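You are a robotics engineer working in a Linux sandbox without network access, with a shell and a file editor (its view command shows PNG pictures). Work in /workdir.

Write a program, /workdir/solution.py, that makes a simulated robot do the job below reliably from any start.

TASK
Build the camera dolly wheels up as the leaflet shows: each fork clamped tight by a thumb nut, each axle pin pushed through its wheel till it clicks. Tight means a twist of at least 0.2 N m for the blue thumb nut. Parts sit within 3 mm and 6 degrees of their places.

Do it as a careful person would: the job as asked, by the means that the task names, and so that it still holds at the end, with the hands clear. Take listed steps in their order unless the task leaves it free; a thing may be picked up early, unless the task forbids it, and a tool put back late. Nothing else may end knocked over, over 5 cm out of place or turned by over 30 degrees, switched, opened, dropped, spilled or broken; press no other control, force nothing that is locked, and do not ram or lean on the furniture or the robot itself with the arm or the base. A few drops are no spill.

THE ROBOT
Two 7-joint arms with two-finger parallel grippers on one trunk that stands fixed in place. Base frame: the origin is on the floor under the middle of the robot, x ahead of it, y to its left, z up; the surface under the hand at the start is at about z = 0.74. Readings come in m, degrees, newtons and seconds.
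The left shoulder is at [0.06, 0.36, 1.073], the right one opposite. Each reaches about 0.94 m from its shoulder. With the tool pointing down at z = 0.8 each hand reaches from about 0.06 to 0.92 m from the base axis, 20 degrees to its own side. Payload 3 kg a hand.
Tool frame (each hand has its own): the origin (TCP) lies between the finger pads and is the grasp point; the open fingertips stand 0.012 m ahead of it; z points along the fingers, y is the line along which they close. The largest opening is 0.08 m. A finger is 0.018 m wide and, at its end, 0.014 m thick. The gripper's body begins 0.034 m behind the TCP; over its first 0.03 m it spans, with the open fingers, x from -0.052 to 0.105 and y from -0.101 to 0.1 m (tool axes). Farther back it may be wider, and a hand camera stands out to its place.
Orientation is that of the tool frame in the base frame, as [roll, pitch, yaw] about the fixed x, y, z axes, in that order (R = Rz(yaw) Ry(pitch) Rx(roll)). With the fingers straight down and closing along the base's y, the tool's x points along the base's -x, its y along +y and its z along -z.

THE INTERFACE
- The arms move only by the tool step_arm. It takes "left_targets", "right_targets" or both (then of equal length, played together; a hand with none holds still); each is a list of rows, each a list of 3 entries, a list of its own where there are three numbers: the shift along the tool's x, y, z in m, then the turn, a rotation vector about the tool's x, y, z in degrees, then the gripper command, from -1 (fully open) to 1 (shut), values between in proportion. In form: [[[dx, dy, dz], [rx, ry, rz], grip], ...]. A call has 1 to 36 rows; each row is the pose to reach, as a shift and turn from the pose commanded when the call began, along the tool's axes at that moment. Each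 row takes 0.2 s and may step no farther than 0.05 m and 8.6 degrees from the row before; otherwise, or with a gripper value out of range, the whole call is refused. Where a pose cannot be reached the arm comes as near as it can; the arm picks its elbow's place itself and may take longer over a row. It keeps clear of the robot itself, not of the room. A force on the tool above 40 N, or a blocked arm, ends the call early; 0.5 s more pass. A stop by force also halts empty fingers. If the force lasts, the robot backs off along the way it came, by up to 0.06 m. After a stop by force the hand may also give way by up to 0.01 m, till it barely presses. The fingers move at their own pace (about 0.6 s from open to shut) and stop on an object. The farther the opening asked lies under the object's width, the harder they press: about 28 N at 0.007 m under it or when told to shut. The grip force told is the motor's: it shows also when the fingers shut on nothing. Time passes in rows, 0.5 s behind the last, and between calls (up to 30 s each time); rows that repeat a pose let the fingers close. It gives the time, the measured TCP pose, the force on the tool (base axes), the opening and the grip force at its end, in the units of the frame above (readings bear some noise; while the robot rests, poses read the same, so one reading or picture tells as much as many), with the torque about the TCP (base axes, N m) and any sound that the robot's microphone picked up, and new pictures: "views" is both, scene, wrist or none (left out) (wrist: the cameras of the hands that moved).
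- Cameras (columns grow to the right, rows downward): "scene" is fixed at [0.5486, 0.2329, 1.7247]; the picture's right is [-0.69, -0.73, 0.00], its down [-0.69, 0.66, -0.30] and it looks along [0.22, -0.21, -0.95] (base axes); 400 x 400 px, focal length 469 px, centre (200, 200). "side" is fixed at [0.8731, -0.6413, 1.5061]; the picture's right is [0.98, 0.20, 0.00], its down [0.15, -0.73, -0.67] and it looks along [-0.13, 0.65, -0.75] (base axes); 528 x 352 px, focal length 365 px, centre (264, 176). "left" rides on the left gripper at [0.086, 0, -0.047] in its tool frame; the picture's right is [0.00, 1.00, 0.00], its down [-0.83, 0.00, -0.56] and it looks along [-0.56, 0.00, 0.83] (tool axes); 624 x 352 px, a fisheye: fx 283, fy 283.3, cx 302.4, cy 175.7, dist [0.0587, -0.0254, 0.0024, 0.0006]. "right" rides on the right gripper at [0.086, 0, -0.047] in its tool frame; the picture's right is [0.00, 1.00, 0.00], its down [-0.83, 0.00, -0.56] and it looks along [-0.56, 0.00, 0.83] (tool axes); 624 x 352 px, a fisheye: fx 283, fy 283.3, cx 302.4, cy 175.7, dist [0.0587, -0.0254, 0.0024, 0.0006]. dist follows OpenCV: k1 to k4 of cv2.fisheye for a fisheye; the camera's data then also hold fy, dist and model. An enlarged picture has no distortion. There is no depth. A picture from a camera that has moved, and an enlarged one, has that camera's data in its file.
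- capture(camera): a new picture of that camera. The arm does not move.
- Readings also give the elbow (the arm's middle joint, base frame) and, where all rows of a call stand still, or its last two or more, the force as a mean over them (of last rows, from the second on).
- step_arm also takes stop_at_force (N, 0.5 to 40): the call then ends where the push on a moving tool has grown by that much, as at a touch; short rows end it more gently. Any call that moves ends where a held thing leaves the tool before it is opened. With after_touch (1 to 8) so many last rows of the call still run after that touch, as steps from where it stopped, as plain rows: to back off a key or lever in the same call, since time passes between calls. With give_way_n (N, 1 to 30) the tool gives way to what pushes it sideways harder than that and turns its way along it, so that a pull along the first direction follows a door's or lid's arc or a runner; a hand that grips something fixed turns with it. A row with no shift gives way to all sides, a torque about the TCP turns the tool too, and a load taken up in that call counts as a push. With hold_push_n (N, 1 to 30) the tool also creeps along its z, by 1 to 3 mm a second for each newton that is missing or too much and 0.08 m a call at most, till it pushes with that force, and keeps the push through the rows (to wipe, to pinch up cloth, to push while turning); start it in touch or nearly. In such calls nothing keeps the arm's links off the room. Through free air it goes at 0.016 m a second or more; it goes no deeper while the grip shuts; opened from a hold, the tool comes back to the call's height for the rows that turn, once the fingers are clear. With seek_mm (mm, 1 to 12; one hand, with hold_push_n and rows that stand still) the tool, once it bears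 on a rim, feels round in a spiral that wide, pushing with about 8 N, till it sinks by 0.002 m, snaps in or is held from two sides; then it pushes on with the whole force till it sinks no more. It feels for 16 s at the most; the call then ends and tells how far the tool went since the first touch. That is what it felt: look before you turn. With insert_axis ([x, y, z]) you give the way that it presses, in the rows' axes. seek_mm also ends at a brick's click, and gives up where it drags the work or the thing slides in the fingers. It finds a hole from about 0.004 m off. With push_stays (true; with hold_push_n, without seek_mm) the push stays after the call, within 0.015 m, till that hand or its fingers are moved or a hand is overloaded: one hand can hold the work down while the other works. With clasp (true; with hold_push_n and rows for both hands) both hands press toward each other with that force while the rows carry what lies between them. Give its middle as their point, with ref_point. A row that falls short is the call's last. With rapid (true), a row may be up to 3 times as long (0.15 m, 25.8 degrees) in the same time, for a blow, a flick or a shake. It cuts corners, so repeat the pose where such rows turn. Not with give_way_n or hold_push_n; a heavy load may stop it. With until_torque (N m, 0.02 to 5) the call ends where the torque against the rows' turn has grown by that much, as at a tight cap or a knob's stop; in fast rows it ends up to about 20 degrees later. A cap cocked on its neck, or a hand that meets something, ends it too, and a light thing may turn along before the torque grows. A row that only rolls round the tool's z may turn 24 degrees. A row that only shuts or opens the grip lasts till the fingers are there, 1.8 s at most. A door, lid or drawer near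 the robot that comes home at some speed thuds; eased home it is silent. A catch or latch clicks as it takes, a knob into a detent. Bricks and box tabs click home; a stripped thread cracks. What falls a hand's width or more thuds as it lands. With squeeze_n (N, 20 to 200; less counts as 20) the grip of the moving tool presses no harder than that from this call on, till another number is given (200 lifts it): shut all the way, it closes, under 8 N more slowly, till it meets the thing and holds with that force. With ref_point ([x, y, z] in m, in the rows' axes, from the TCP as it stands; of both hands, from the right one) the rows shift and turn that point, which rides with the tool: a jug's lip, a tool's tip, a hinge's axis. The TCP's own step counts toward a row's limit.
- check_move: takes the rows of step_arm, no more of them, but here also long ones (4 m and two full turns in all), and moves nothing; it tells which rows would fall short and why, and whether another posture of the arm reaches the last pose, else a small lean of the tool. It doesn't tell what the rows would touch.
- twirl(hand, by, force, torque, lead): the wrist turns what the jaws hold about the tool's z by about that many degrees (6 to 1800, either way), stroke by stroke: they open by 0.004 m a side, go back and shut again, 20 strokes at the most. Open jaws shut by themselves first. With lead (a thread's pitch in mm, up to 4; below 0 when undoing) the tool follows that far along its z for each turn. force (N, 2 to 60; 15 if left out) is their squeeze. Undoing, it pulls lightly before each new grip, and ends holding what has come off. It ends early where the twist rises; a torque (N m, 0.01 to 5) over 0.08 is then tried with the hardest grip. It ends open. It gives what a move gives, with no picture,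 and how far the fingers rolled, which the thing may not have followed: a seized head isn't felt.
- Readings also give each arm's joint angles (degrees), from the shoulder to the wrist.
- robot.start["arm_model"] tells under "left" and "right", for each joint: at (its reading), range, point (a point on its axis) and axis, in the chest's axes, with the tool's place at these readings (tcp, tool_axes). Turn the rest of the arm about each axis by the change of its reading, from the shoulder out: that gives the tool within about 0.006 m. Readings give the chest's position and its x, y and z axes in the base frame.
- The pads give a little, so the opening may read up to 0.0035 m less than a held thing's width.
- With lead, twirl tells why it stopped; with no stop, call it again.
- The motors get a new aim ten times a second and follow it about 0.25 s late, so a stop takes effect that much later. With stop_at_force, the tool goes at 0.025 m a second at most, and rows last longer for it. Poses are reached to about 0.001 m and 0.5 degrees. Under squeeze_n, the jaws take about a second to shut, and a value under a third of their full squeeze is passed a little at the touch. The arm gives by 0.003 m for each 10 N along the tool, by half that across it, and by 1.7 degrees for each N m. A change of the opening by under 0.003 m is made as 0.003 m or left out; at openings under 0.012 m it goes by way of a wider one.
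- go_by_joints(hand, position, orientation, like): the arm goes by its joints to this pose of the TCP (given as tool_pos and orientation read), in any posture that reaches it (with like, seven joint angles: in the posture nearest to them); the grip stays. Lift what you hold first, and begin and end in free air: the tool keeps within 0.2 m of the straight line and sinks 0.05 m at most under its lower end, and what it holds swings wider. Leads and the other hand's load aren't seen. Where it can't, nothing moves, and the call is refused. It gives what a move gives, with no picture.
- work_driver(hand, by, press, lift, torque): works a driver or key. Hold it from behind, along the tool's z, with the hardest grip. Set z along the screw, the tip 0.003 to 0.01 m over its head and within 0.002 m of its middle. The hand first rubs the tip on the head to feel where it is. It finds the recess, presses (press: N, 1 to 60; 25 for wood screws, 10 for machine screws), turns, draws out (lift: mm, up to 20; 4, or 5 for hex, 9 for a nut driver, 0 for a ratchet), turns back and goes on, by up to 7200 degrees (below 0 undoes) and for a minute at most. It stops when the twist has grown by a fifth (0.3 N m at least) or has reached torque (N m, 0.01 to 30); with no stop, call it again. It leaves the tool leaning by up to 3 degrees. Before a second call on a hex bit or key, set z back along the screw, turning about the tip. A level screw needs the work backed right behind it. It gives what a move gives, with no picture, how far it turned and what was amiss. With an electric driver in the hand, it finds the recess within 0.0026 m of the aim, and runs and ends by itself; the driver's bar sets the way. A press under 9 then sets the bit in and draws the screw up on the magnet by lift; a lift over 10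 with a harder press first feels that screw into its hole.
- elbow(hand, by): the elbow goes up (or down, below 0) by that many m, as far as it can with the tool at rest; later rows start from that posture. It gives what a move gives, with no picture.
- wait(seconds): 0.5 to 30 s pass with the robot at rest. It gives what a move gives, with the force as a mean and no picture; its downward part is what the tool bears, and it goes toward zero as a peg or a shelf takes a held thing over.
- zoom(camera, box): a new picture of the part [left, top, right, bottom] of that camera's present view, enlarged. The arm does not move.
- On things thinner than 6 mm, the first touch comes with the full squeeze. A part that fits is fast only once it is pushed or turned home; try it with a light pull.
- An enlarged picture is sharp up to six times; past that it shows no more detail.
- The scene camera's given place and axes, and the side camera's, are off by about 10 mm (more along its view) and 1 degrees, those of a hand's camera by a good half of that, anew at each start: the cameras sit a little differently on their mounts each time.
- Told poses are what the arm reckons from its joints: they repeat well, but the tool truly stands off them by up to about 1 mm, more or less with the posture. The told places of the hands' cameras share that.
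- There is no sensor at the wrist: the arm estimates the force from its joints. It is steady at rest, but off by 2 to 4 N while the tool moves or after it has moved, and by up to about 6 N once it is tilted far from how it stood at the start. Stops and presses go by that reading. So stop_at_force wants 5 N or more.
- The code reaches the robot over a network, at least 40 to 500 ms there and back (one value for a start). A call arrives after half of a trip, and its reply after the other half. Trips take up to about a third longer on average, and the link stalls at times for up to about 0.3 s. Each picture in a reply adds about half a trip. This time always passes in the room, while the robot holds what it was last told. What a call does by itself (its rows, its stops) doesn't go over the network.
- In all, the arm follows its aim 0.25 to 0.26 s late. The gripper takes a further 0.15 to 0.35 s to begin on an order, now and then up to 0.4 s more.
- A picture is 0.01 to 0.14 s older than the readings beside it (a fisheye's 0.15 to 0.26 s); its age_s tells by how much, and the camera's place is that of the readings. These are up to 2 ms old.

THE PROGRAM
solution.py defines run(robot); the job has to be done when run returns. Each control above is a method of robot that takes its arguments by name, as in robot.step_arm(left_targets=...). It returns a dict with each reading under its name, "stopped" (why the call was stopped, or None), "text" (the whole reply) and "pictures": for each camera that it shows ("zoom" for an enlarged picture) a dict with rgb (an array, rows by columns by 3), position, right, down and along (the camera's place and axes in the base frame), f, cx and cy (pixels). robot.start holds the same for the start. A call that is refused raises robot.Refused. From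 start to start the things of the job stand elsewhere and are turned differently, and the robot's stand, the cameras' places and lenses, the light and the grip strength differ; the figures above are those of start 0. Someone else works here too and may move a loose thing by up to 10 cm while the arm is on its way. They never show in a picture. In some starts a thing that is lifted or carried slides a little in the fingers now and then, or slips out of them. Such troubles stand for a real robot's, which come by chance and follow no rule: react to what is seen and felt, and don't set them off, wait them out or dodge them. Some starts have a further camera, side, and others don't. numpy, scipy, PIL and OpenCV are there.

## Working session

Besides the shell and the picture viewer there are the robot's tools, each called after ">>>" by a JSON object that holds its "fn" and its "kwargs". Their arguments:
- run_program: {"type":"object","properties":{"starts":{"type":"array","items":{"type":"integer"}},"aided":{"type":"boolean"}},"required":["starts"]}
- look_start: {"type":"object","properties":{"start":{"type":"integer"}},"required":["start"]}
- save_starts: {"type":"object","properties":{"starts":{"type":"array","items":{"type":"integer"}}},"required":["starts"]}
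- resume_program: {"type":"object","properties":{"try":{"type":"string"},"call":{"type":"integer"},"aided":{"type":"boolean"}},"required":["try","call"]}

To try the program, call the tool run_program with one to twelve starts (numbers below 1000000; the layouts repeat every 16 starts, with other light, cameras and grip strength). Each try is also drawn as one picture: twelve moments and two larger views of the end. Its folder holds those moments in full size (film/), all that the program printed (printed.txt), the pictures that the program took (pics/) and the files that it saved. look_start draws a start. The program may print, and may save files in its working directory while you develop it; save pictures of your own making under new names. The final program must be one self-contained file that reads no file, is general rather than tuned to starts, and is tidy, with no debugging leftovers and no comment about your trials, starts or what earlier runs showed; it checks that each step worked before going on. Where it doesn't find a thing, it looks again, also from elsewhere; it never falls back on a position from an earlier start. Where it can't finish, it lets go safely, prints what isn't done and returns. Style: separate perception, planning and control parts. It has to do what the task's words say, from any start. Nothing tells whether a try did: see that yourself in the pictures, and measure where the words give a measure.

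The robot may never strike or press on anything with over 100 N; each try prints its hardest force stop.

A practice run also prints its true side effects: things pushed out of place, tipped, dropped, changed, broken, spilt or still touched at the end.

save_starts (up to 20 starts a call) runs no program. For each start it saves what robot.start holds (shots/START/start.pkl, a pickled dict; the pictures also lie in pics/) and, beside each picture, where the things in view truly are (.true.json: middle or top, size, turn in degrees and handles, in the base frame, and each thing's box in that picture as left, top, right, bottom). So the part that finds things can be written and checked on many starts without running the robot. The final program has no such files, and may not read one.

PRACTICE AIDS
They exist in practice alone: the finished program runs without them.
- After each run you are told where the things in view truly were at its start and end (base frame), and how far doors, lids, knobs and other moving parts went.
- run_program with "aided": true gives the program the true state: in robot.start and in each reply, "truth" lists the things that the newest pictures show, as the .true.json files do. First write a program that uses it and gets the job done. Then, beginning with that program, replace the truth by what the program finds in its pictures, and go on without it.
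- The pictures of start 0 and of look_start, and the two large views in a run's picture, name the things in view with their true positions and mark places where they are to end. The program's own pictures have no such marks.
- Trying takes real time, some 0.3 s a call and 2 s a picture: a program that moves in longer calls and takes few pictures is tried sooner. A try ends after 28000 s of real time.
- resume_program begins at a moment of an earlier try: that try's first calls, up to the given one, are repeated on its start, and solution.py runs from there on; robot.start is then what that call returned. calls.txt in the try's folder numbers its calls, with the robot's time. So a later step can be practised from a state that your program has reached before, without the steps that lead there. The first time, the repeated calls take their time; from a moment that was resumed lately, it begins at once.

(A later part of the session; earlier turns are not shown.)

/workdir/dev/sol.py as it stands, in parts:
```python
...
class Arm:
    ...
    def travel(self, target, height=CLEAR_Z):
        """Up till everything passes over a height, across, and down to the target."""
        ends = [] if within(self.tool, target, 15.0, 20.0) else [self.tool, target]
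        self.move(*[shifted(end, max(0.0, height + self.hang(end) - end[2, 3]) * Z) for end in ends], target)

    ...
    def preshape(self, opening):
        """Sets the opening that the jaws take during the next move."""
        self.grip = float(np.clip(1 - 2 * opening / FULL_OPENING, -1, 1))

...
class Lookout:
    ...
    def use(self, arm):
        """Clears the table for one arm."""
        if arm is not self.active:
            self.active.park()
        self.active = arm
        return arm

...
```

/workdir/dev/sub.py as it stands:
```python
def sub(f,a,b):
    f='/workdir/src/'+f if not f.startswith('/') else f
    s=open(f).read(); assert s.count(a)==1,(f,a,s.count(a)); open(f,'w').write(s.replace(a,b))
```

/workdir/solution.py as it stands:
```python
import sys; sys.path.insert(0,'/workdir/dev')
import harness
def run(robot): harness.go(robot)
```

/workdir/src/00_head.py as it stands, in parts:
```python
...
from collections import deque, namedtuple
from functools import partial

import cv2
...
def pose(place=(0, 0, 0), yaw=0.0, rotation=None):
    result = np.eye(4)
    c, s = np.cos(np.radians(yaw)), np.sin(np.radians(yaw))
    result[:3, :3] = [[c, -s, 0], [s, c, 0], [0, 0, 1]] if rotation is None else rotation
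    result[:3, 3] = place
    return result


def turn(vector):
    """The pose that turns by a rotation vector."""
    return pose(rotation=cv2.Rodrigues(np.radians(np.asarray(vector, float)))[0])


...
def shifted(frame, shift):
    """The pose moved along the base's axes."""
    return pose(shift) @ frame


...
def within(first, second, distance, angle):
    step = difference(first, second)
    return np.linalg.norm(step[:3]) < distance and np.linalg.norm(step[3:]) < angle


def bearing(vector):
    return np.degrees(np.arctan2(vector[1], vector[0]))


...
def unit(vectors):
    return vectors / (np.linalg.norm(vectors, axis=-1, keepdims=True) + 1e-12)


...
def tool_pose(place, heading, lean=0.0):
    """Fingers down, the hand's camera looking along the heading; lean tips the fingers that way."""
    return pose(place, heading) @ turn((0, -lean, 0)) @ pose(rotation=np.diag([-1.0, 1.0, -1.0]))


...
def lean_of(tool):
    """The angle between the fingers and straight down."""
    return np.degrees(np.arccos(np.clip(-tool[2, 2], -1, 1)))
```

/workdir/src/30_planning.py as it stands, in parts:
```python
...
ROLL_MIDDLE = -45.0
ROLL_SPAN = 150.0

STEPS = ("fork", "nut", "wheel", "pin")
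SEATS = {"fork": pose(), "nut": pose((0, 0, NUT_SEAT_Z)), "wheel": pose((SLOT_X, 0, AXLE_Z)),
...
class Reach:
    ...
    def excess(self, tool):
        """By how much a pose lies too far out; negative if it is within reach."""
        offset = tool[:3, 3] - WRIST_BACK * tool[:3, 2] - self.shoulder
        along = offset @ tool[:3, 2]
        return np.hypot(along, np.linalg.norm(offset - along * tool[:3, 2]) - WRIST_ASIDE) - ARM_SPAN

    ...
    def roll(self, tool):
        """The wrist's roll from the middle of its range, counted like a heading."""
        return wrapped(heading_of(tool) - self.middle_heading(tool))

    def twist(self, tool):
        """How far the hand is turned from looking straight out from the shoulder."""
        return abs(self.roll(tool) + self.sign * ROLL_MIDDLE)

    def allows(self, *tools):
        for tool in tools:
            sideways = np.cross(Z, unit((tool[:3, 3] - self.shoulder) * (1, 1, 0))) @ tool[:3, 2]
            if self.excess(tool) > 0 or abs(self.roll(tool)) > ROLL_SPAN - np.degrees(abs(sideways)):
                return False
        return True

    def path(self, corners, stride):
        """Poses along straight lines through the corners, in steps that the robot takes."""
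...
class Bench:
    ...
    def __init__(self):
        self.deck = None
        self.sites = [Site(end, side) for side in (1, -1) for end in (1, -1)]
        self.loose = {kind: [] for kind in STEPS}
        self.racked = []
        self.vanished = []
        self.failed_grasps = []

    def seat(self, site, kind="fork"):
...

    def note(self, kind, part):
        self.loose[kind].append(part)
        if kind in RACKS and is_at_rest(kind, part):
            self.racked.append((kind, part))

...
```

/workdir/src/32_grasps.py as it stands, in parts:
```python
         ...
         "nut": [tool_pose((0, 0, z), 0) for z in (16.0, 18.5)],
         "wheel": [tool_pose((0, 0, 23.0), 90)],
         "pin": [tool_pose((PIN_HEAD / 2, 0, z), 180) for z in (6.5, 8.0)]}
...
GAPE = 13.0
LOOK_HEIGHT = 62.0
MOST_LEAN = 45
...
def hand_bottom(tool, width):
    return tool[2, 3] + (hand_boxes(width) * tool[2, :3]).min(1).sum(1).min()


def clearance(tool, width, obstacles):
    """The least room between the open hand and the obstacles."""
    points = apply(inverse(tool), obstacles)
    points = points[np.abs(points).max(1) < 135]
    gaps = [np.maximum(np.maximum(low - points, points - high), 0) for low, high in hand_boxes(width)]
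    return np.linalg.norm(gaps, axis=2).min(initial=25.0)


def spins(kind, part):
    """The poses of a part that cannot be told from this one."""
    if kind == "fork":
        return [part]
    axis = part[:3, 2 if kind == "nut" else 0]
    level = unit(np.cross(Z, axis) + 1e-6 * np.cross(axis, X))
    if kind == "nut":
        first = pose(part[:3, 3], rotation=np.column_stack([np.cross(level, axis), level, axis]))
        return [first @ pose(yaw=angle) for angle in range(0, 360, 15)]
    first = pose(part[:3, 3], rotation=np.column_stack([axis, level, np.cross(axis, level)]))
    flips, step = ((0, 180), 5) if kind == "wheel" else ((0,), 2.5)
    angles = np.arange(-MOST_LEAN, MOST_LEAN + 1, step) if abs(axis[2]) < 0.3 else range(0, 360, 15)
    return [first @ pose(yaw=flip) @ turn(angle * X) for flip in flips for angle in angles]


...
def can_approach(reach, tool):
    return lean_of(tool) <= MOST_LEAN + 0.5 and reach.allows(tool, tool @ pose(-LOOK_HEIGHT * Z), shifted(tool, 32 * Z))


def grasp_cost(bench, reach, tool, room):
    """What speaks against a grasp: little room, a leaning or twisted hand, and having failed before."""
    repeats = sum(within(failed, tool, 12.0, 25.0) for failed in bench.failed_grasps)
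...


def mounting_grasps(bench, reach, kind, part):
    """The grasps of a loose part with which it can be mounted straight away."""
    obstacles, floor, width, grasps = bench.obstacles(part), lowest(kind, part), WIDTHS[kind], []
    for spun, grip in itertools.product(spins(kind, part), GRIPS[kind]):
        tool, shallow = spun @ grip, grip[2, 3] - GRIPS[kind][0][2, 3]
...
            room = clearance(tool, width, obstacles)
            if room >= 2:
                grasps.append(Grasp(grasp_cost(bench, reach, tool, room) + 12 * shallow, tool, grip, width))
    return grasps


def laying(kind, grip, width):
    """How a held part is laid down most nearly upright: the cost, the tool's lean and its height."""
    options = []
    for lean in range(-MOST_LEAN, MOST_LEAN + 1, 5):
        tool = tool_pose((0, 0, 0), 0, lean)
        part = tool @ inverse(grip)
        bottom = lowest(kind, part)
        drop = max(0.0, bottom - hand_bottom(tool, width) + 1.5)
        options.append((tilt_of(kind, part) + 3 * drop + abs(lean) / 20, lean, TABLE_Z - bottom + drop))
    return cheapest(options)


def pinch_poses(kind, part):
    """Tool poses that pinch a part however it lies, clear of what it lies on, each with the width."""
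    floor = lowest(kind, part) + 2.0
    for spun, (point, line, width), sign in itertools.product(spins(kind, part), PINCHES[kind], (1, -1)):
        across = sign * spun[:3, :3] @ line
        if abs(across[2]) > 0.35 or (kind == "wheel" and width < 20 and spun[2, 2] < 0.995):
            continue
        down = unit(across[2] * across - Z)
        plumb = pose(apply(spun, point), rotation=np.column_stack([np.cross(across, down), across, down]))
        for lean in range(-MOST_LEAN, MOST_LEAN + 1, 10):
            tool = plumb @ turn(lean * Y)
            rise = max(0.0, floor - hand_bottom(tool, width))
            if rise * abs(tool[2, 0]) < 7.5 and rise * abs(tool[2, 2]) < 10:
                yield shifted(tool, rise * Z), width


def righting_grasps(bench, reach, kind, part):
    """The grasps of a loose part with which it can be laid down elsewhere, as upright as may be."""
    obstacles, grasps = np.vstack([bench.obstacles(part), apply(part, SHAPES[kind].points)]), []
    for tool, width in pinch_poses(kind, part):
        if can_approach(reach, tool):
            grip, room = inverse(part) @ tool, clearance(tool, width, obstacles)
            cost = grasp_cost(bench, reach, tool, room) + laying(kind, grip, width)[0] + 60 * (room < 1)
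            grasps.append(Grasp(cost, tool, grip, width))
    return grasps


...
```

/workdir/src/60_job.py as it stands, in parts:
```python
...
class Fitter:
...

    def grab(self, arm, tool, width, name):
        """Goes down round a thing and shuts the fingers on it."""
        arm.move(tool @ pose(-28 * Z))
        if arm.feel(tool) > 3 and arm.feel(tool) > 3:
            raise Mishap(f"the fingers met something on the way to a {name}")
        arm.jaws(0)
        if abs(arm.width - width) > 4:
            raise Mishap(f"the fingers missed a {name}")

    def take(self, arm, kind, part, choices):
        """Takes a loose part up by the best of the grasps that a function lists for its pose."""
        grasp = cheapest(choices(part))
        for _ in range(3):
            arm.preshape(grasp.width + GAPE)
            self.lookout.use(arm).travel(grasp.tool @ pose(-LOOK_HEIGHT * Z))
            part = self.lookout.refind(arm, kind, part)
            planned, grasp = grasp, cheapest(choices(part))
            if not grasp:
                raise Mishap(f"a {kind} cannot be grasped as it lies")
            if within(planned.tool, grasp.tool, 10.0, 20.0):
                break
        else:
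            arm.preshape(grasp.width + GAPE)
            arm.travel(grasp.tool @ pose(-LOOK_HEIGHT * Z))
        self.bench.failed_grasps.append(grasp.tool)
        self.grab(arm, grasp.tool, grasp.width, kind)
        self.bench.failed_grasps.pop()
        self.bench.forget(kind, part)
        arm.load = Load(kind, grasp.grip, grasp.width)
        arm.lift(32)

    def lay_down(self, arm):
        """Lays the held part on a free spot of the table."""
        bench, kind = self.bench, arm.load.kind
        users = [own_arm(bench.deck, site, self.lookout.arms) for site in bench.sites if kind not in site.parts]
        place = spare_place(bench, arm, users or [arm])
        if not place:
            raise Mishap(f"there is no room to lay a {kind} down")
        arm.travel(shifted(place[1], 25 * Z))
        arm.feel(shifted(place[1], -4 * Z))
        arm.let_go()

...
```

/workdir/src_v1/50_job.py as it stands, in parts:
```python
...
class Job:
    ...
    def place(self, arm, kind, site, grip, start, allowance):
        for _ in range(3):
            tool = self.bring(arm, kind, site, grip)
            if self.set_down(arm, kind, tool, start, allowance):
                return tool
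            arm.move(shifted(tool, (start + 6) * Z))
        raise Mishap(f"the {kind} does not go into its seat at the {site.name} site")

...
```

```bash
cd /workdir && python3 - <<'EOF'
import sys; sys.path.insert(0,'dev')
from sub import sub
sub('00_head.py',"from functools import partial\n","from contextlib import contextmanager\nfrom functools import partial\n")
sub('32_grasps.py','''"wheel": [tool_pose((0, 0, 23.0), 90)],''','''"wheel": [tool_pose((0, 0, 23.0), heading) for heading in (90, -90)],''')
sub('32_grasps.py','''    flips, step = ((0, 180), 5) if kind == "wheel" else ((0,), 2.5)
    angles = np.arange(-MOST_LEAN, MOST_LEAN + 1, step) if abs(axis[2]) < 0.3 else range(0, 360, 15)
    return [first @ pose(yaw=flip) @ turn(angle * X) for flip in flips for angle in angles]
''','''    near_top = np.arange(-MOST_LEAN, MOST_LEAN + 1, 5 if kind == "wheel" else 2.5)
    return [first @ turn(angle * X) for angle in (near_top if abs(axis[2]) < 0.3 else range(0, 360, 15))]
''')
sub('32_grasps.py','''    for lean in range(-MOST_LEAN, MOST_LEAN + 1, 5):
        tool = tool_pose((0, 0, 0), 0, lean)''','''    for lean in range(-MOST_LEAN - 10, MOST_LEAN + 1, 5):
        tool = tool_pose((0, 0, 0), 0, lean)''')
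sub('32_grasps.py',"abs(lean) / 20, lean,","(lean / 20) ** 2, lean,")
sub('32_grasps.py',"for lean in range(-MOST_LEAN, MOST_LEAN + 1, 10):","for lean in (-45, -30, -15, 0, 15, 25, 30, 35):")
sub('32_grasps.py','''    return lean_of(tool) <= MOST_LEAN + 0.5 and reach.allows(tool, tool @ pose(-LOOK_HEIGHT * Z), shifted(tool, 32 * Z))
''','''    return reach.allows(tool, tool @ pose(-LOOK_HEIGHT * Z), shifted(tool, 32 * Z))
''')
sub('32_grasps.py','''        if can_approach(reach, tool) and hand_bottom(tool, width) > floor - 1.2:''','''        if lean_of(tool) < MOST_LEAN + 1 and can_approach(reach, tool) and hand_bottom(tool, width) > floor - 1.2:''')
sub('32_grasps.py','''    repeats = sum(within(failed, tool, 12.0, 25.0) for failed in bench.failed_grasps)
    return 0.5 * max(0, 10 - room) ** 2 + lean_of(tool) / 2 + reach.twist(tool) / 30 + 40 * repeats
''','''    return 0.5 * max(0, 10 - room) ** 2 + lean_of(tool) / 2 + reach.twist(tool) / 30 + 40 * bench.failures(tool)
''')
sub('32_grasps.py','''            cost = grasp_cost(bench, reach, tool, room) + laying(kind, grip, width)[0] + 60 * (room < 1)''','''            cost = grasp_cost(bench, reach, tool, room) + 2 * laying(kind, grip, width)[0] + 60 * (room < 1)''')
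sub('32_grasps.py','''            room = clearance(tool, width, obstacles)
            options.append((cost + 0.5 * max(0, 15 - room) ** 2 + abs(abs(arm.reach.roll(tool)) - 75) / 15, tool))
''','''            cramped = 0.5 * max(0, 15 - clearance(tool, width, obstacles)) ** 2
            rolled = abs(abs(arm.reach.roll(tool)) - 75) / 15
            options.append((cost + cramped + rolled + 40 * bench.failures(tool), tool))
''')
sub('30_planning.py','''        self.failed_grasps = []
''','''        self.failed_poses = []
''')
sub('30_planning.py','''    def note(self, kind, part):''','''    def failures(self, tool):
        """How often the hand has come to grief at about this pose."""
        return sum(within(failed, tool, 12.0, 25.0) for failed in self.failed_poses)

    def note(self, kind, part):''')
sub('30_planning.py','''            sideways = np.cross(Z, unit((tool[:3, 3] - self.shoulder) * (1, 1, 0))) @ tool[:3, 2]
            if self.excess(tool) > 0 or abs(self.roll(tool)) > ROLL_SPAN - np.degrees(abs(sideways)):
                return False
''','''            outward, sideways, _ = np.degrees(tool[:3, 2] @ pose(yaw=bearing(tool[:3, 3] - self.shoulder))[:3, :3])
            if self.excess(tool) > 0 or outward < -MOST_INWARD or abs(self.roll(tool)) > ROLL_SPAN - abs(sideways):
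                return False
''')
sub('30_planning.py','ROLL_SPAN = 150.0\n','ROLL_SPAN = 150.0\nMOST_INWARD = 26.0\n')
sub('60_job.py','''    def grab(self, arm, tool, width, name):''','''    @contextmanager
    def trying(self, tool):
        """Remembers a pose of the hand if it leads to a mishap, so that another is chosen next."""
        try:
            yield
        except Mishap:
            self.bench.failed_poses.append(tool)
            raise

    def hover_over(self, arm, grasp):
        self.lookout.use(arm).preshape(grasp.width + GAPE)
        with self.trying(grasp.tool):
            arm.travel(grasp.tool @ pose(-LOOK_HEIGHT * Z))

    def grab(self, arm, tool, width, name):''')
sub('60_job.py','''            arm.preshape(grasp.width + GAPE)
            self.lookout.use(arm).travel(grasp.tool @ pose(-LOOK_HEIGHT * Z))
''','''            self.hover_over(arm, grasp)
''')
sub('60_job.py','''            arm.preshape(grasp.width + GAPE)
            arm.travel(grasp.tool @ pose(-LOOK_HEIGHT * Z))
        self.bench.failed_grasps.append(grasp.tool)
        self.grab(arm, grasp.tool, grasp.width, kind)
        self.bench.failed_grasps.pop()
''','''            self.hover_over(arm, grasp)
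        with self.trying(grasp.tool):
            self.grab(arm, grasp.tool, grasp.width, kind)
''')
sub('60_job.py','''        arm.travel(shifted(place[1], 25 * Z))
''','''        with self.trying(place[1]):
            arm.travel(shifted(place[1], 25 * Z))
''')
EOF
./build.sh; python3 /tmp/t.py | tail -n +15;  python3 dev/dry.py | grep -c SHIFT
```

```text
fork 45 0 0.2s direct l45 | w30 l15->30 tilt0 drop0 room6  | direct l45 | w30 l0->-45 tilt0 drop0 room6 
fork -45 0 0.4s w30 l0->-45 tilt0 drop0 room6  | w30 l0->-45 tilt0 drop0 room6  | direct l45 | w30 l15->30 tilt0 drop0 room6 
fork 0 35 0.2s w38 l0->20 tilt15 drop0 room6  | direct l35 | direct l35 | direct l35
fork 0 -35 0.2s direct l35 | direct l35 | w38 l0->15 tilt20 drop0 room0  | direct l35
fork 90 0 0.6s w30 l35->35 tilt20 drop0 room6  | w30 l25->35 tilt30 drop0 room6  | w30 l30->-55 tilt5 drop-0 room6  | w30 l30->-55 tilt5 drop0 room6 
fork -90 0 0.6s w30 l30->-55 tilt5 drop-0 room6  | w30 l30->-55 tilt5 drop-0 room6  | w30 l30->-55 tilt5 drop-0 room6  | w30 l25->35 tilt30 drop-0 room6 
fork 0 90 0.7s w38 l15->-50 tilt25 drop0 room6  | w38 l30->-45 tilt15 drop0 room6  | w38 l30->-45 tilt15 drop0 room6  | w38 l30->-45 tilt15 drop0 room6 
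fork 180 0 0.7s w38 l30->-55 tilt94 drop0 room6  | w38 l30->-55 tilt94 drop0 room6  | w38 l30->-55 tilt94 drop0 room6  | w38 l30->-55 tilt94 drop0 room6 
fork 180 -34 0.6s w38 l0->-55 tilt90 drop0 room6  | w38 l0->-55 tilt90 drop0 room6  | w38 l0->-55 tilt90 drop0 room6  | w38 l0->-55 tilt90 drop0 room6 
nut 0 0 0.1s direct l0 | direct l0 | direct l0 | direct l0
nut 0 25 0.0s direct l25 | direct l25 | direct l25 | direct l25
nut 0 55 1.0s w25 l27->25 tilt4 drop0 room4  | w25 l30->-25 tilt0 drop0 room6  | w25 l30->-25 tilt0 drop0 room6  | w25 l30->-25 tilt0 drop0 room6 
nut 0 90 0.6s w25 l15->-45 tilt30 drop2 room6  | w25 l35->25 tilt30 drop1 room6  | w25 l15->-45 tilt30 drop2 room6  | w25 l15->-45 tilt30 drop2 room6 
nut 0 120 0.8s w25 l15->-45 tilt60 drop1 room6  | w25 l30->-45 tilt45 drop0 room6  | w25 l30->-45 tilt45 drop0 room6  | w25 l30->-45 tilt45 drop0 room6 
nut 0 155 0.9s w25 l15->-45 tilt95 drop1 room6  | w25 l35->25 tilt95 drop0 room6  | w25 l15->-45 tilt95 drop1 room6  | w25 l15->-45 tilt95 drop1 room6 
nut 0 180 2.5s w25 l15->-45 tilt119 drop0 room6  | w25 l15->-50 tilt114 drop1 room6  | w25 l15->-50 tilt114 drop1 room6  | w25 l15->-50 tilt114 drop1 room6 
wheel 0 0 0.0s direct l0 | direct l0 | direct l0 | direct l0
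wheel 0 20 0.0s direct l20 | direct l20 | direct l20 | direct l20
wheel 0 45 0.9s w50 l15->30 tilt0 drop0 room6  | w50 l0->-45 tilt0 drop0 room6  | w50 l0->-45 tilt0 drop0 room6  | w50 l0->-45 tilt0 drop0 room6 
wheel 0 70 1.4s w50 l15->-55 tilt0 drop0 room6  | w50 l15->-55 tilt0 drop0 room6  | w50 l15->-55 tilt0 drop0 room6  | w50 l15->-55 tilt0 drop0 room6 
wheel 0 90 2.2s w50 l15->-55 tilt20 drop0 room6  | w50 l15->-55 tilt20 drop0 room6  | w50 l15->-55 tilt20 drop0 room6  | w50 l15->-55 tilt20 drop0 room6 
pin 0 -50 1.2s w15 l0->-30 tilt20 drop0 room6  | w15 l0->-30 tilt20 drop0 room6  | w15 l15->15 tilt20 drop0 room6  | w15 l0->-30 tilt20 drop0 room6 
pin 0 -25 0.0s direct l25 | direct l25 | direct l25 | direct l25
pin 0 -5 0.1s direct l5 | direct l5 | direct l5 | direct l5
pin 0 15 0.1s direct l15 | direct l15 | direct l15 | direct l15
pin 0 45 0.9s w15 l27->20 tilt0 drop1 room4  | w15 l31->15 tilt0 drop0 room4  | w15 l18->-30 tilt0 drop2 room4  | w15 l31->15 tilt0 drop0 room4 
pin 0 90 2.2s w15 l35->25 tilt30 drop1 room3  | w15 l35->25 tilt30 drop1 room3  | w15 l35->25 tilt30 drop1 room3  | w15 l35->25 tilt30 drop1 room3 
0
```

```bash
cd /workdir && ls -la && wc -l src/*.py dev/*.py && cat build.sh && cat src/00_head.py src/10_shapes.py
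```

```text
total 2912
drwxr-xr-x 10 agent agent    4096 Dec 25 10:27 .
drwxr-xr-x 22 root  root     4096 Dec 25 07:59 ..
drwxr-xr-x  2 agent agent    4096 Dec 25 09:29 __pycache__
-rwxr-xr-x  1 agent agent     108 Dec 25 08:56 build.sh
drwxr-xr-x  3 agent agent    4096 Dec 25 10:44 dev
-rw-r--r--  1 agent agent     686 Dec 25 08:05 lay.py
-rwxr-xr-x  1 agent agent     417 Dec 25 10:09 lg.sh
-rw-r--r--  1 agent agent 1012552 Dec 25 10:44 m1.png
-rw-r--r--  1 agent agent 1891264 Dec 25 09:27 m2.png
-rw-r--r--  1 agent agent     636 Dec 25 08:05 mont.py
-rw-r--r--  1 agent agent    1473 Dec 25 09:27 o1.txt
-rw-r--r--  1 agent agent     995 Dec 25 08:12 o2.txt
drwxr-xr-x  2 agent agent    4096 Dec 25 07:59 pics
drwxr-xr-x 28 agent agent    4096 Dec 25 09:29 runs
drwxr-xr-x 18 agent agent    4096 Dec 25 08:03 shots
-rw-r--r--  1 agent agent      95 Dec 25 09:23 solution.py
drwxr-xr-x  2 agent agent    4096 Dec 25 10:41 src
drwxr-xr-x  2 agent agent    4096 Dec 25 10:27 src_v1
drwxr-xr-x  3 agent agent    4096 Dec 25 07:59 start0
   105 src/00_head.py
   233 src/10_shapes.py
   195 src/20_vision.py
   176 src/25_find.py
   152 src/30_planning.py
   183 src/32_grasps.py
    73 src/35_drag.py
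   139 src/40_control.py
   198 src/50_lookout.py
   337 src/60_job.py
    52 dev/dims.py
    42 dev/dry.py
    32 dev/fit0.py
    65 dev/fitfork.py
    68 dev/fitfork2.py
    65 dev/harness.py
    68 dev/lib0.py
    23 dev/meas.py
    21 dev/pv.py
    12 dev/rec.py
    10 dev/replay.py
     5 dev/showlog.py
  1791 dev/sol.py
     3 dev/sub.py
    15 dev/t1.py
    11 dev/t2.py
    11 dev/t3.py
    25 dev/t4.py
    12 dev/t5.py
    19 dev/t6.py
    13 dev/t7.py
     3 dev/wrapper.py
  4157 total
#!/bin/bash
cd /workdir; cat src/[0-9]*.py > dev/sol.py; [ "$1" = "-f" ] && cp dev/sol.py solution.py; true
"""Builds the camera dolly wheels up: forks, thumb nuts, wheels, axle pins, in the leaflet's order.

Lengths are in mm and angles in degrees; a pose is a 4 x 4 matrix in the robot's base frame.
The parts of this file: geometry, part shapes, perception, planning, control and the job itself.
"""
import copy
import itertools
from collections import deque, namedtuple
from contextlib import contextmanager
from functools import partial

import cv2
import numpy as np
from scipy.optimize import least_squares
from scipy.spatial.transform import Rotation

# ----------------------------------------------------------------------------------------------
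# Geometry
# ----------------------------------------------------------------------------------------------

X, Y, Z = np.eye(3)


def pose(place=(0, 0, 0), yaw=0.0, rotation=None):
    result = np.eye(4)
    c, s = np.cos(np.radians(yaw)), np.sin(np.radians(yaw))
    result[:3, :3] = [[c, -s, 0], [s, c, 0], [0, 0, 1]] if rotation is None else rotation
    result[:3, 3] = place
    return result


def turn(vector):
    """The pose that turns by a rotation vector."""
    return pose(rotation=cv2.Rodrigues(np.radians(np.asarray(vector, float)))[0])


def inverse(frame):
    return pose(-frame[:3, :3].T @ frame[:3, 3], rotation=frame[:3, :3].T)


def apply(frame, points):
    return np.asarray(points, float) @ frame[:3, :3].T + frame[:3, 3]


def shifted(frame, shift):
    """The pose moved along the base's axes."""
    return pose(shift) @ frame


def nudged(frame, step):
    """The pose moved by three shifts and three turns along its own axes."""
    return frame @ pose(step[:3]) @ turn(step[3:])


def difference(start, end):
    """The step that nudges one pose into the other."""
    between = inverse(start) @ end
    return np.r_[between[:3, 3], Rotation.from_matrix(between[:3, :3]).as_rotvec(degrees=True)]


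def within(first, second, distance, angle):
    step = difference(first, second)
    return np.linalg.norm(step[:3]) < distance and np.linalg.norm(step[3:]) < angle


def bearing(vector):
    return np.degrees(np.arctan2(vector[1], vector[0]))


def yaw_of(frame):
    return bearing(frame[:3, 0])


def wrapped(angle):
    return (angle + 180.0) % 360.0 - 180.0


def unit(vectors):
    return vectors / (np.linalg.norm(vectors, axis=-1, keepdims=True) + 1e-12)


def best_of(scored, default=None):
    """The entry whose first item is the highest."""
    return max(scored, key=lambda entry: entry[0], default=default)


def cheapest(costed):
    """The entry whose first item is the lowest, if there is any."""
    return min(costed, key=lambda entry: entry[0], default=None)


def tool_pose(place, heading, lean=0.0):
    """Fingers down, the hand's camera looking along the heading; lean tips the fingers that way."""
    return pose(place, heading) @ turn((0, -lean, 0)) @ pose(rotation=np.diag([-1.0, 1.0, -1.0]))


def heading_of(tool):
    return bearing(tool[:3, 1]) - 90.0


def lean_of(tool):
    """The angle between the fingers and straight down."""
    return np.degrees(np.arccos(np.clip(-tool[2, 2], -1, 1)))


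# ----------------------------------------------------------------------------------------------
# Part shapes
# ----------------------------------------------------------------------------------------------

TABLE_Z = 740.0
DECK_HALF = (124.9, 89.7)
DECK_TOP = 8.0
STUD_AT = (50.0, 60.0)
STUD_RADIUS = 4.0
STUD_HEIGHT = 13.0
DOWEL_X = 27.0
WALLS = (40.0, 45.0, 65.0, 70.0)
SLOT_X = 55.0
FORK_TOP = 40.5
AXLE_Z = 32.0
NUT_SEAT_Z = 5.1
WHEEL_RADIUS = 25.1
PIN_HEAD = 18.0
PIN_SHAFT = 36.0


class Shape:
    """A rigid part as a camera sees it: edges, the sides of turned bodies and the solids that hide them.

    A row of edges holds a point, its tangent, the normals of the two faces and whether the edge is sharp.
    A row of sides holds a point of the axis, the axis, the radius there and the slope of the profile.
    """

    def __init__(self, spacing):
        self.spacing = spacing
        self.edges = np.zeros((0, 13))
        self.sides = np.zeros((0, 9))
        self.boxes = []
        self.rods = []
        self._sketches = {}

    @property
    def points(self):
        return self.edges[:, :3]

    def _add(self, points, tangents, face_a, face_b, sharp):
        columns = np.broadcast_arrays(points, tangents, face_a, face_b)
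        flags = np.full((len(points), 1), float(sharp))
        self.edges = np.vstack([self.edges, np.hstack([*columns, flags])])

    def _shares(self, length):
        count = max(1, int(round(length / self.spacing)))
        return (np.arange(count)[:, None] + 0.5) / count

    def edge(self, start, end, face_a, face_b):
        """A straight edge between two faces, given by their normals."""
        start, span = np.array(start, float), np.subtract(end, start)
        points = start + span * self._shares(np.linalg.norm(span))
        self._add(points, unit(span), face_a, face_b, True)

    def turned(self, origin, axis, profile, count, sharp=(), sides=True):
        """A body of revolution with a profile of (height, radius), its inside on the axis's side.

        The rings listed as sharp are edges wherever they show; the others only on the skyline.
        """
        origin, profile = np.array(origin, float), np.array(profile, float)
        first = unit(np.cross(axis, Y))
        angles = 2 * np.pi * (np.arange(count)[:, None] + 0.5) / count
        radial = np.cos(angles) * first + np.sin(angles) * np.cross(axis, first)
        slopes = unit(np.diff(profile, axis=0))
        faces = [along * radial - outward * axis for along, outward in slopes]
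        for k in range(1, len(profile) - 1):
            points = origin + profile[k, 0] * axis + profile[k, 1] * radial
            self._add(points, np.cross(axis, radial), faces[k - 1], faces[k], k in sharp)
        for low, high, slope in zip(profile[:-1], profile[1:], slopes):
            if sides and high[0] - low[0] > 1.5:
                for height, radius in low + (high - low) * self._shares(1.5 * np.linalg.norm(high - low)):
                    self.sides = np.vstack([self.sides, np.r_[origin + height * axis, axis, radius, slope]])

    def ring(self, centre, axis, radius, count):
        """A circle on a flat face."""
        self.turned(centre, axis, [(0, radius + 1), (0, radius), (0, 0)], count, sharp=(1,))

    def around(self, point, radius):
        """What lies of this shape within a radius of a point."""
        piece = copy.copy(self)
        piece.edges, piece.sides = (rows[np.linalg.norm(rows[:, :3] - point, axis=1) < radius]
                                    for rows in (self.edges, self.sides))
        piece._sketches = {}
        return piece

    def outline(self, eye):
        """Points and tangents of the edges that show from a place in the part's own frame."""
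        sight = unit(eye - self.points)
        facing = np.stack([(sight * self.edges[:, k:k + 3]).sum(1) for k in (6, 9)])
        shows = (facing.max(0) > 0.05) & ((self.edges[:, 12] > 0) | (facing.min(0) < 0.05))
        points, tangents = [self.points[shows]], [self.edges[shows, 3:6]]
        centre, axis = self.sides[:, :3], self.sides[:, 3:6]
        radius, along, outward = self.sides[:, 6:].T
        height = ((eye - centre) * axis).sum(1)
        across = eye - centre - height[:, None] * axis
        cosine = (radius + height * outward / along) / (np.linalg.norm(across, axis=1) + 1e-9)
        grazed = np.abs(cosine) < 0.95
        sine = np.sqrt(1 - np.clip(cosine, -1, 1) ** 2)
        for sign in (-1, 1):
            radial = cosine[:, None] * unit(across) + sign * sine[:, None] * np.cross(axis, unit(across))
            points.append((centre + radius[:, None] * radial)[grazed])
            tangents.append((along[:, None] * axis + outward[:, None] * radial)[grazed])
        points, tangents = np.vstack(points), np.vstack(tangents)
        free = ~self.hides(points, eye, -0.6)
        return points[free], tangents[free]

    def sketch(self, eye):
        """A thinned outline from about that place, kept for the next time."""
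        pitch = 2.0 ** np.round(np.log2(np.linalg.norm(eye) / 7))
        key = tuple(np.round(eye / pitch) * pitch)
        if key not in self._sketches:
            points, tangents = self.outline(np.array(key))
            stride = 1 + len(points) // 120
            self._sketches[key] = points[::stride].copy(), tangents[::stride].copy()
        return self._sketches[key]

    def hides(self, points, eye, margin):
        """Which points lie behind the part's solids, these grown by the margin."""
        hidden = np.zeros(len(points), bool)
        rays = eye - points + 1e-9
        for low, high in self.boxes:
            enter, leave = (np.subtract(low, margin) - points) / rays, (np.add(high, margin) - points) / rays
            near, far = np.minimum(enter, leave).max(1), np.maximum(enter, leave).min(1)
            hidden |= (far > np.maximum(near, 0)) & (near < 1)
        for origin, axis, low, high, radius in self.rods:
            height, rise = (points - origin) @ axis, rays @ axis + 1e-9
            enter, leave = (low - margin - height) / rise, (high + margin - height) / rise
            near, far = np.maximum(np.minimum(enter, leave), 0), np.minimum(np.maximum(enter, leave), 1)
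            offset, drift = points - origin - np.outer(height, axis), rays - np.outer(rise, axis)
            closest = np.clip(-(offset * drift).sum(1) / (drift * drift).sum(1), near, far)
            hidden |= (far > near) & (np.linalg.norm(offset + closest[:, None] * drift, axis=1) < radius + margin)
        return hidden


def deck_shape():
    """Origin under the middle, x along the long side."""
    shape, (long, short) = Shape(6.0), DECK_HALF
    for sign, (z, face) in itertools.product((-1, 1), ((DECK_TOP - 0.7, Z), (0.3, -Z))):
        shape.edge((13 - long, sign * short, z), (long - 13, sign * short, z), face, sign * Y)
        shape.edge((sign * long, 13 - short, z), (sign * long, short - 13, z), face, sign * X)
    for radius in (8.4, 4.35):
        shape.ring((0, 0, DECK_TOP + 0.3), Z, radius, 20)
    shape.spacing = 2.5
    stud = [(0, 0), (0, STUD_RADIUS), (STUD_HEIGHT - 1, STUD_RADIUS), (STUD_HEIGHT, STUD_RADIUS - 1), (STUD_HEIGHT, 0)]
    dowel = [(0, 0), (0, 3), (2.7, 3), (4, 1.85), (4, 0)]
    for end, side in itertools.product((-1, 1), repeat=2):
        foot = np.array([end * STUD_AT[0], side * STUD_AT[1], DECK_TOP])
        shape.turned(foot, Z, stud, 14, sharp=(3,))
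        shape.rods.append((foot, Z, 0, STUD_HEIGHT - 0.5, STUD_RADIUS))
        shape.turned(foot + end * DOWEL_X * X, Z, dowel, 10, sharp=(2, 3), sides=False)
    return shape


def fork_shape():
    """Origin under the stud's hole, x toward the walls."""
    shape, tail, plate_half, wall_half = Shape(3.0), -14.0, 19.0, 18.0
    for z, hole_z, end, face in ((4.0, 3.4, WALLS[0], Z), (0.25, 0.25, WALLS[-1], -Z)):
        shape.edge((tail, -plate_half, z), (tail, plate_half, z), face, -X)
        for sign in (-1, 1):
            shape.edge((tail, sign * plate_half, z), (end, sign * plate_half, z), face, sign * Y)
        shape.ring((0, 0, hole_z), face, 4.15, 14)
        shape.ring((DOWEL_X, 0, hole_z), face, 3.2, 12)
    shape.edge((WALLS[-1], -plate_half, 0.25), (WALLS[-1], plate_half, 0.25), -Z, X)
    shape.boxes.append(((tail, -plate_half, 0), (WALLS[-1], plate_half, 3.4)))
    for x, face in zip(WALLS, (-X, X, -X, X)):
        shape.edge((x, -wall_half, FORK_TOP), (x, wall_half, FORK_TOP), Z, face)
        shape.ring((x, 0, AXLE_Z), face, 4.5, 12)
        for sign in (-1, 1):
            shape.edge((x, sign * wall_half, 15), (x, sign * wall_half, FORK_TOP), sign * Y, face)
    for inner, outer in (WALLS[:2], WALLS[2:]):
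        shape.boxes.append(((inner, -wall_half, 0), (outer, wall_half, FORK_TOP)))
        for sign in (-1, 1):
            shape.edge((inner, sign * wall_half, FORK_TOP), (outer, sign * wall_half, FORK_TOP), Z, sign * Y)
    shape.boxes.append(((WALLS[1], -wall_half, 0), (WALLS[2], wall_half, 8)))
    return shape


def nut_shape():
    """Origin under the middle of its boss, z up."""
    shape = Shape(3.0)
    shape.turned((0, 0, 0), Z, [(0, 0), (0, 9), (4, 9)], 24, sharp=(1,))
    shape.turned((0, 0, 0), Z, [(4, 0), (4, 12.7), (16, 12.7), (16, 0)], 32, sharp=(1, 2))
    for z, face in ((0, -Z), (16, Z)):
        shape.ring((0, 0, z), face, 4.25, 24)
    shape.rods += [(np.zeros(3), Z, 4, 16, 12.7), (np.zeros(3), Z, 0, 4, 9)]
    return shape


def wheel_shape():
    """Origin in the middle, x along the axle."""
    shape, flank = Shape(3.0), [(7.0, 24.55), (9.0, 22.4), (9.0, 0.0)]
    shape.turned((0, 0, 0), X, [(-x, radius) for x, radius in flank[::-1]] + [(0, WHEEL_RADIUS)] + flank, 48)
    for sign, (x, radius, count) in itertools.product((-1, 1), ((8.5, 16.0, 24), (9.0, 9.5, 16), (9.0, 5.0, 12))):
        shape.ring((sign * x, 0, 0), sign * X, radius, count)
    shape.rods.append((np.zeros(3), X, -8.3, 8.3, 23.3))
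    return shape


def pin_shape():
    """Origin where the shaft leaves the head, x toward the head."""
    shape = Shape(2.5)
    head = [(0, 0), (0, 7), (1, 8), (PIN_HEAD - 1, 8), (PIN_HEAD, 7), (PIN_HEAD, 0)]
    shape.turned((0, 0, 0), X, head, 24, sharp=(1,))
    shape.turned((0, 0, 0), X, [(-PIN_SHAFT, 0), (-PIN_SHAFT, 1), (5.5 - PIN_SHAFT, 3), (0, 3)], 8)
    shape.rods.append((np.zeros(3), X, 0, PIN_HEAD, 8))
    return shape


def gripper_shape(opening):
    """The fingers and the gripper's body, in the tool frame."""
    shape = Shape(1.0)
    sections = ((0, 14.5, -6, 12), (3, 21, -14, -6), (5, 27, -34, -14))
    for sign, (near, far, top, bottom) in itertools.product((-1, 1), sections):
        low, high = sorted(sign * (opening / 2 + y) for y in (near, far))
        shape.boxes.append(((-9, low, top), (9, high, bottom)))
    shape.boxes.append(((-22, -100, -90), (22, 100, -34)))
    return shape


SHAPES = {"deck": deck_shape(), "fork": fork_shape(), "nut": nut_shape(), "wheel": wheel_shape(), "pin": pin_shape()}
MIDDLES = {"deck": (0, 0, 8), "fork": (28, 0, 15), "nut": (0, 0, 10), "wheel": (0, 0, 0), "pin": (-9, 0, 0)}
RADII = {"deck": 150.0, "fork": 48.0, "nut": 15.0, "wheel": 27.0, "pin": 28.0}


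def middle(kind, frame):
    return apply(frame, MIDDLES[kind])


def lowest(kind, frame):
    return apply(frame, SHAPES[kind].points)[:, 2].min()
```

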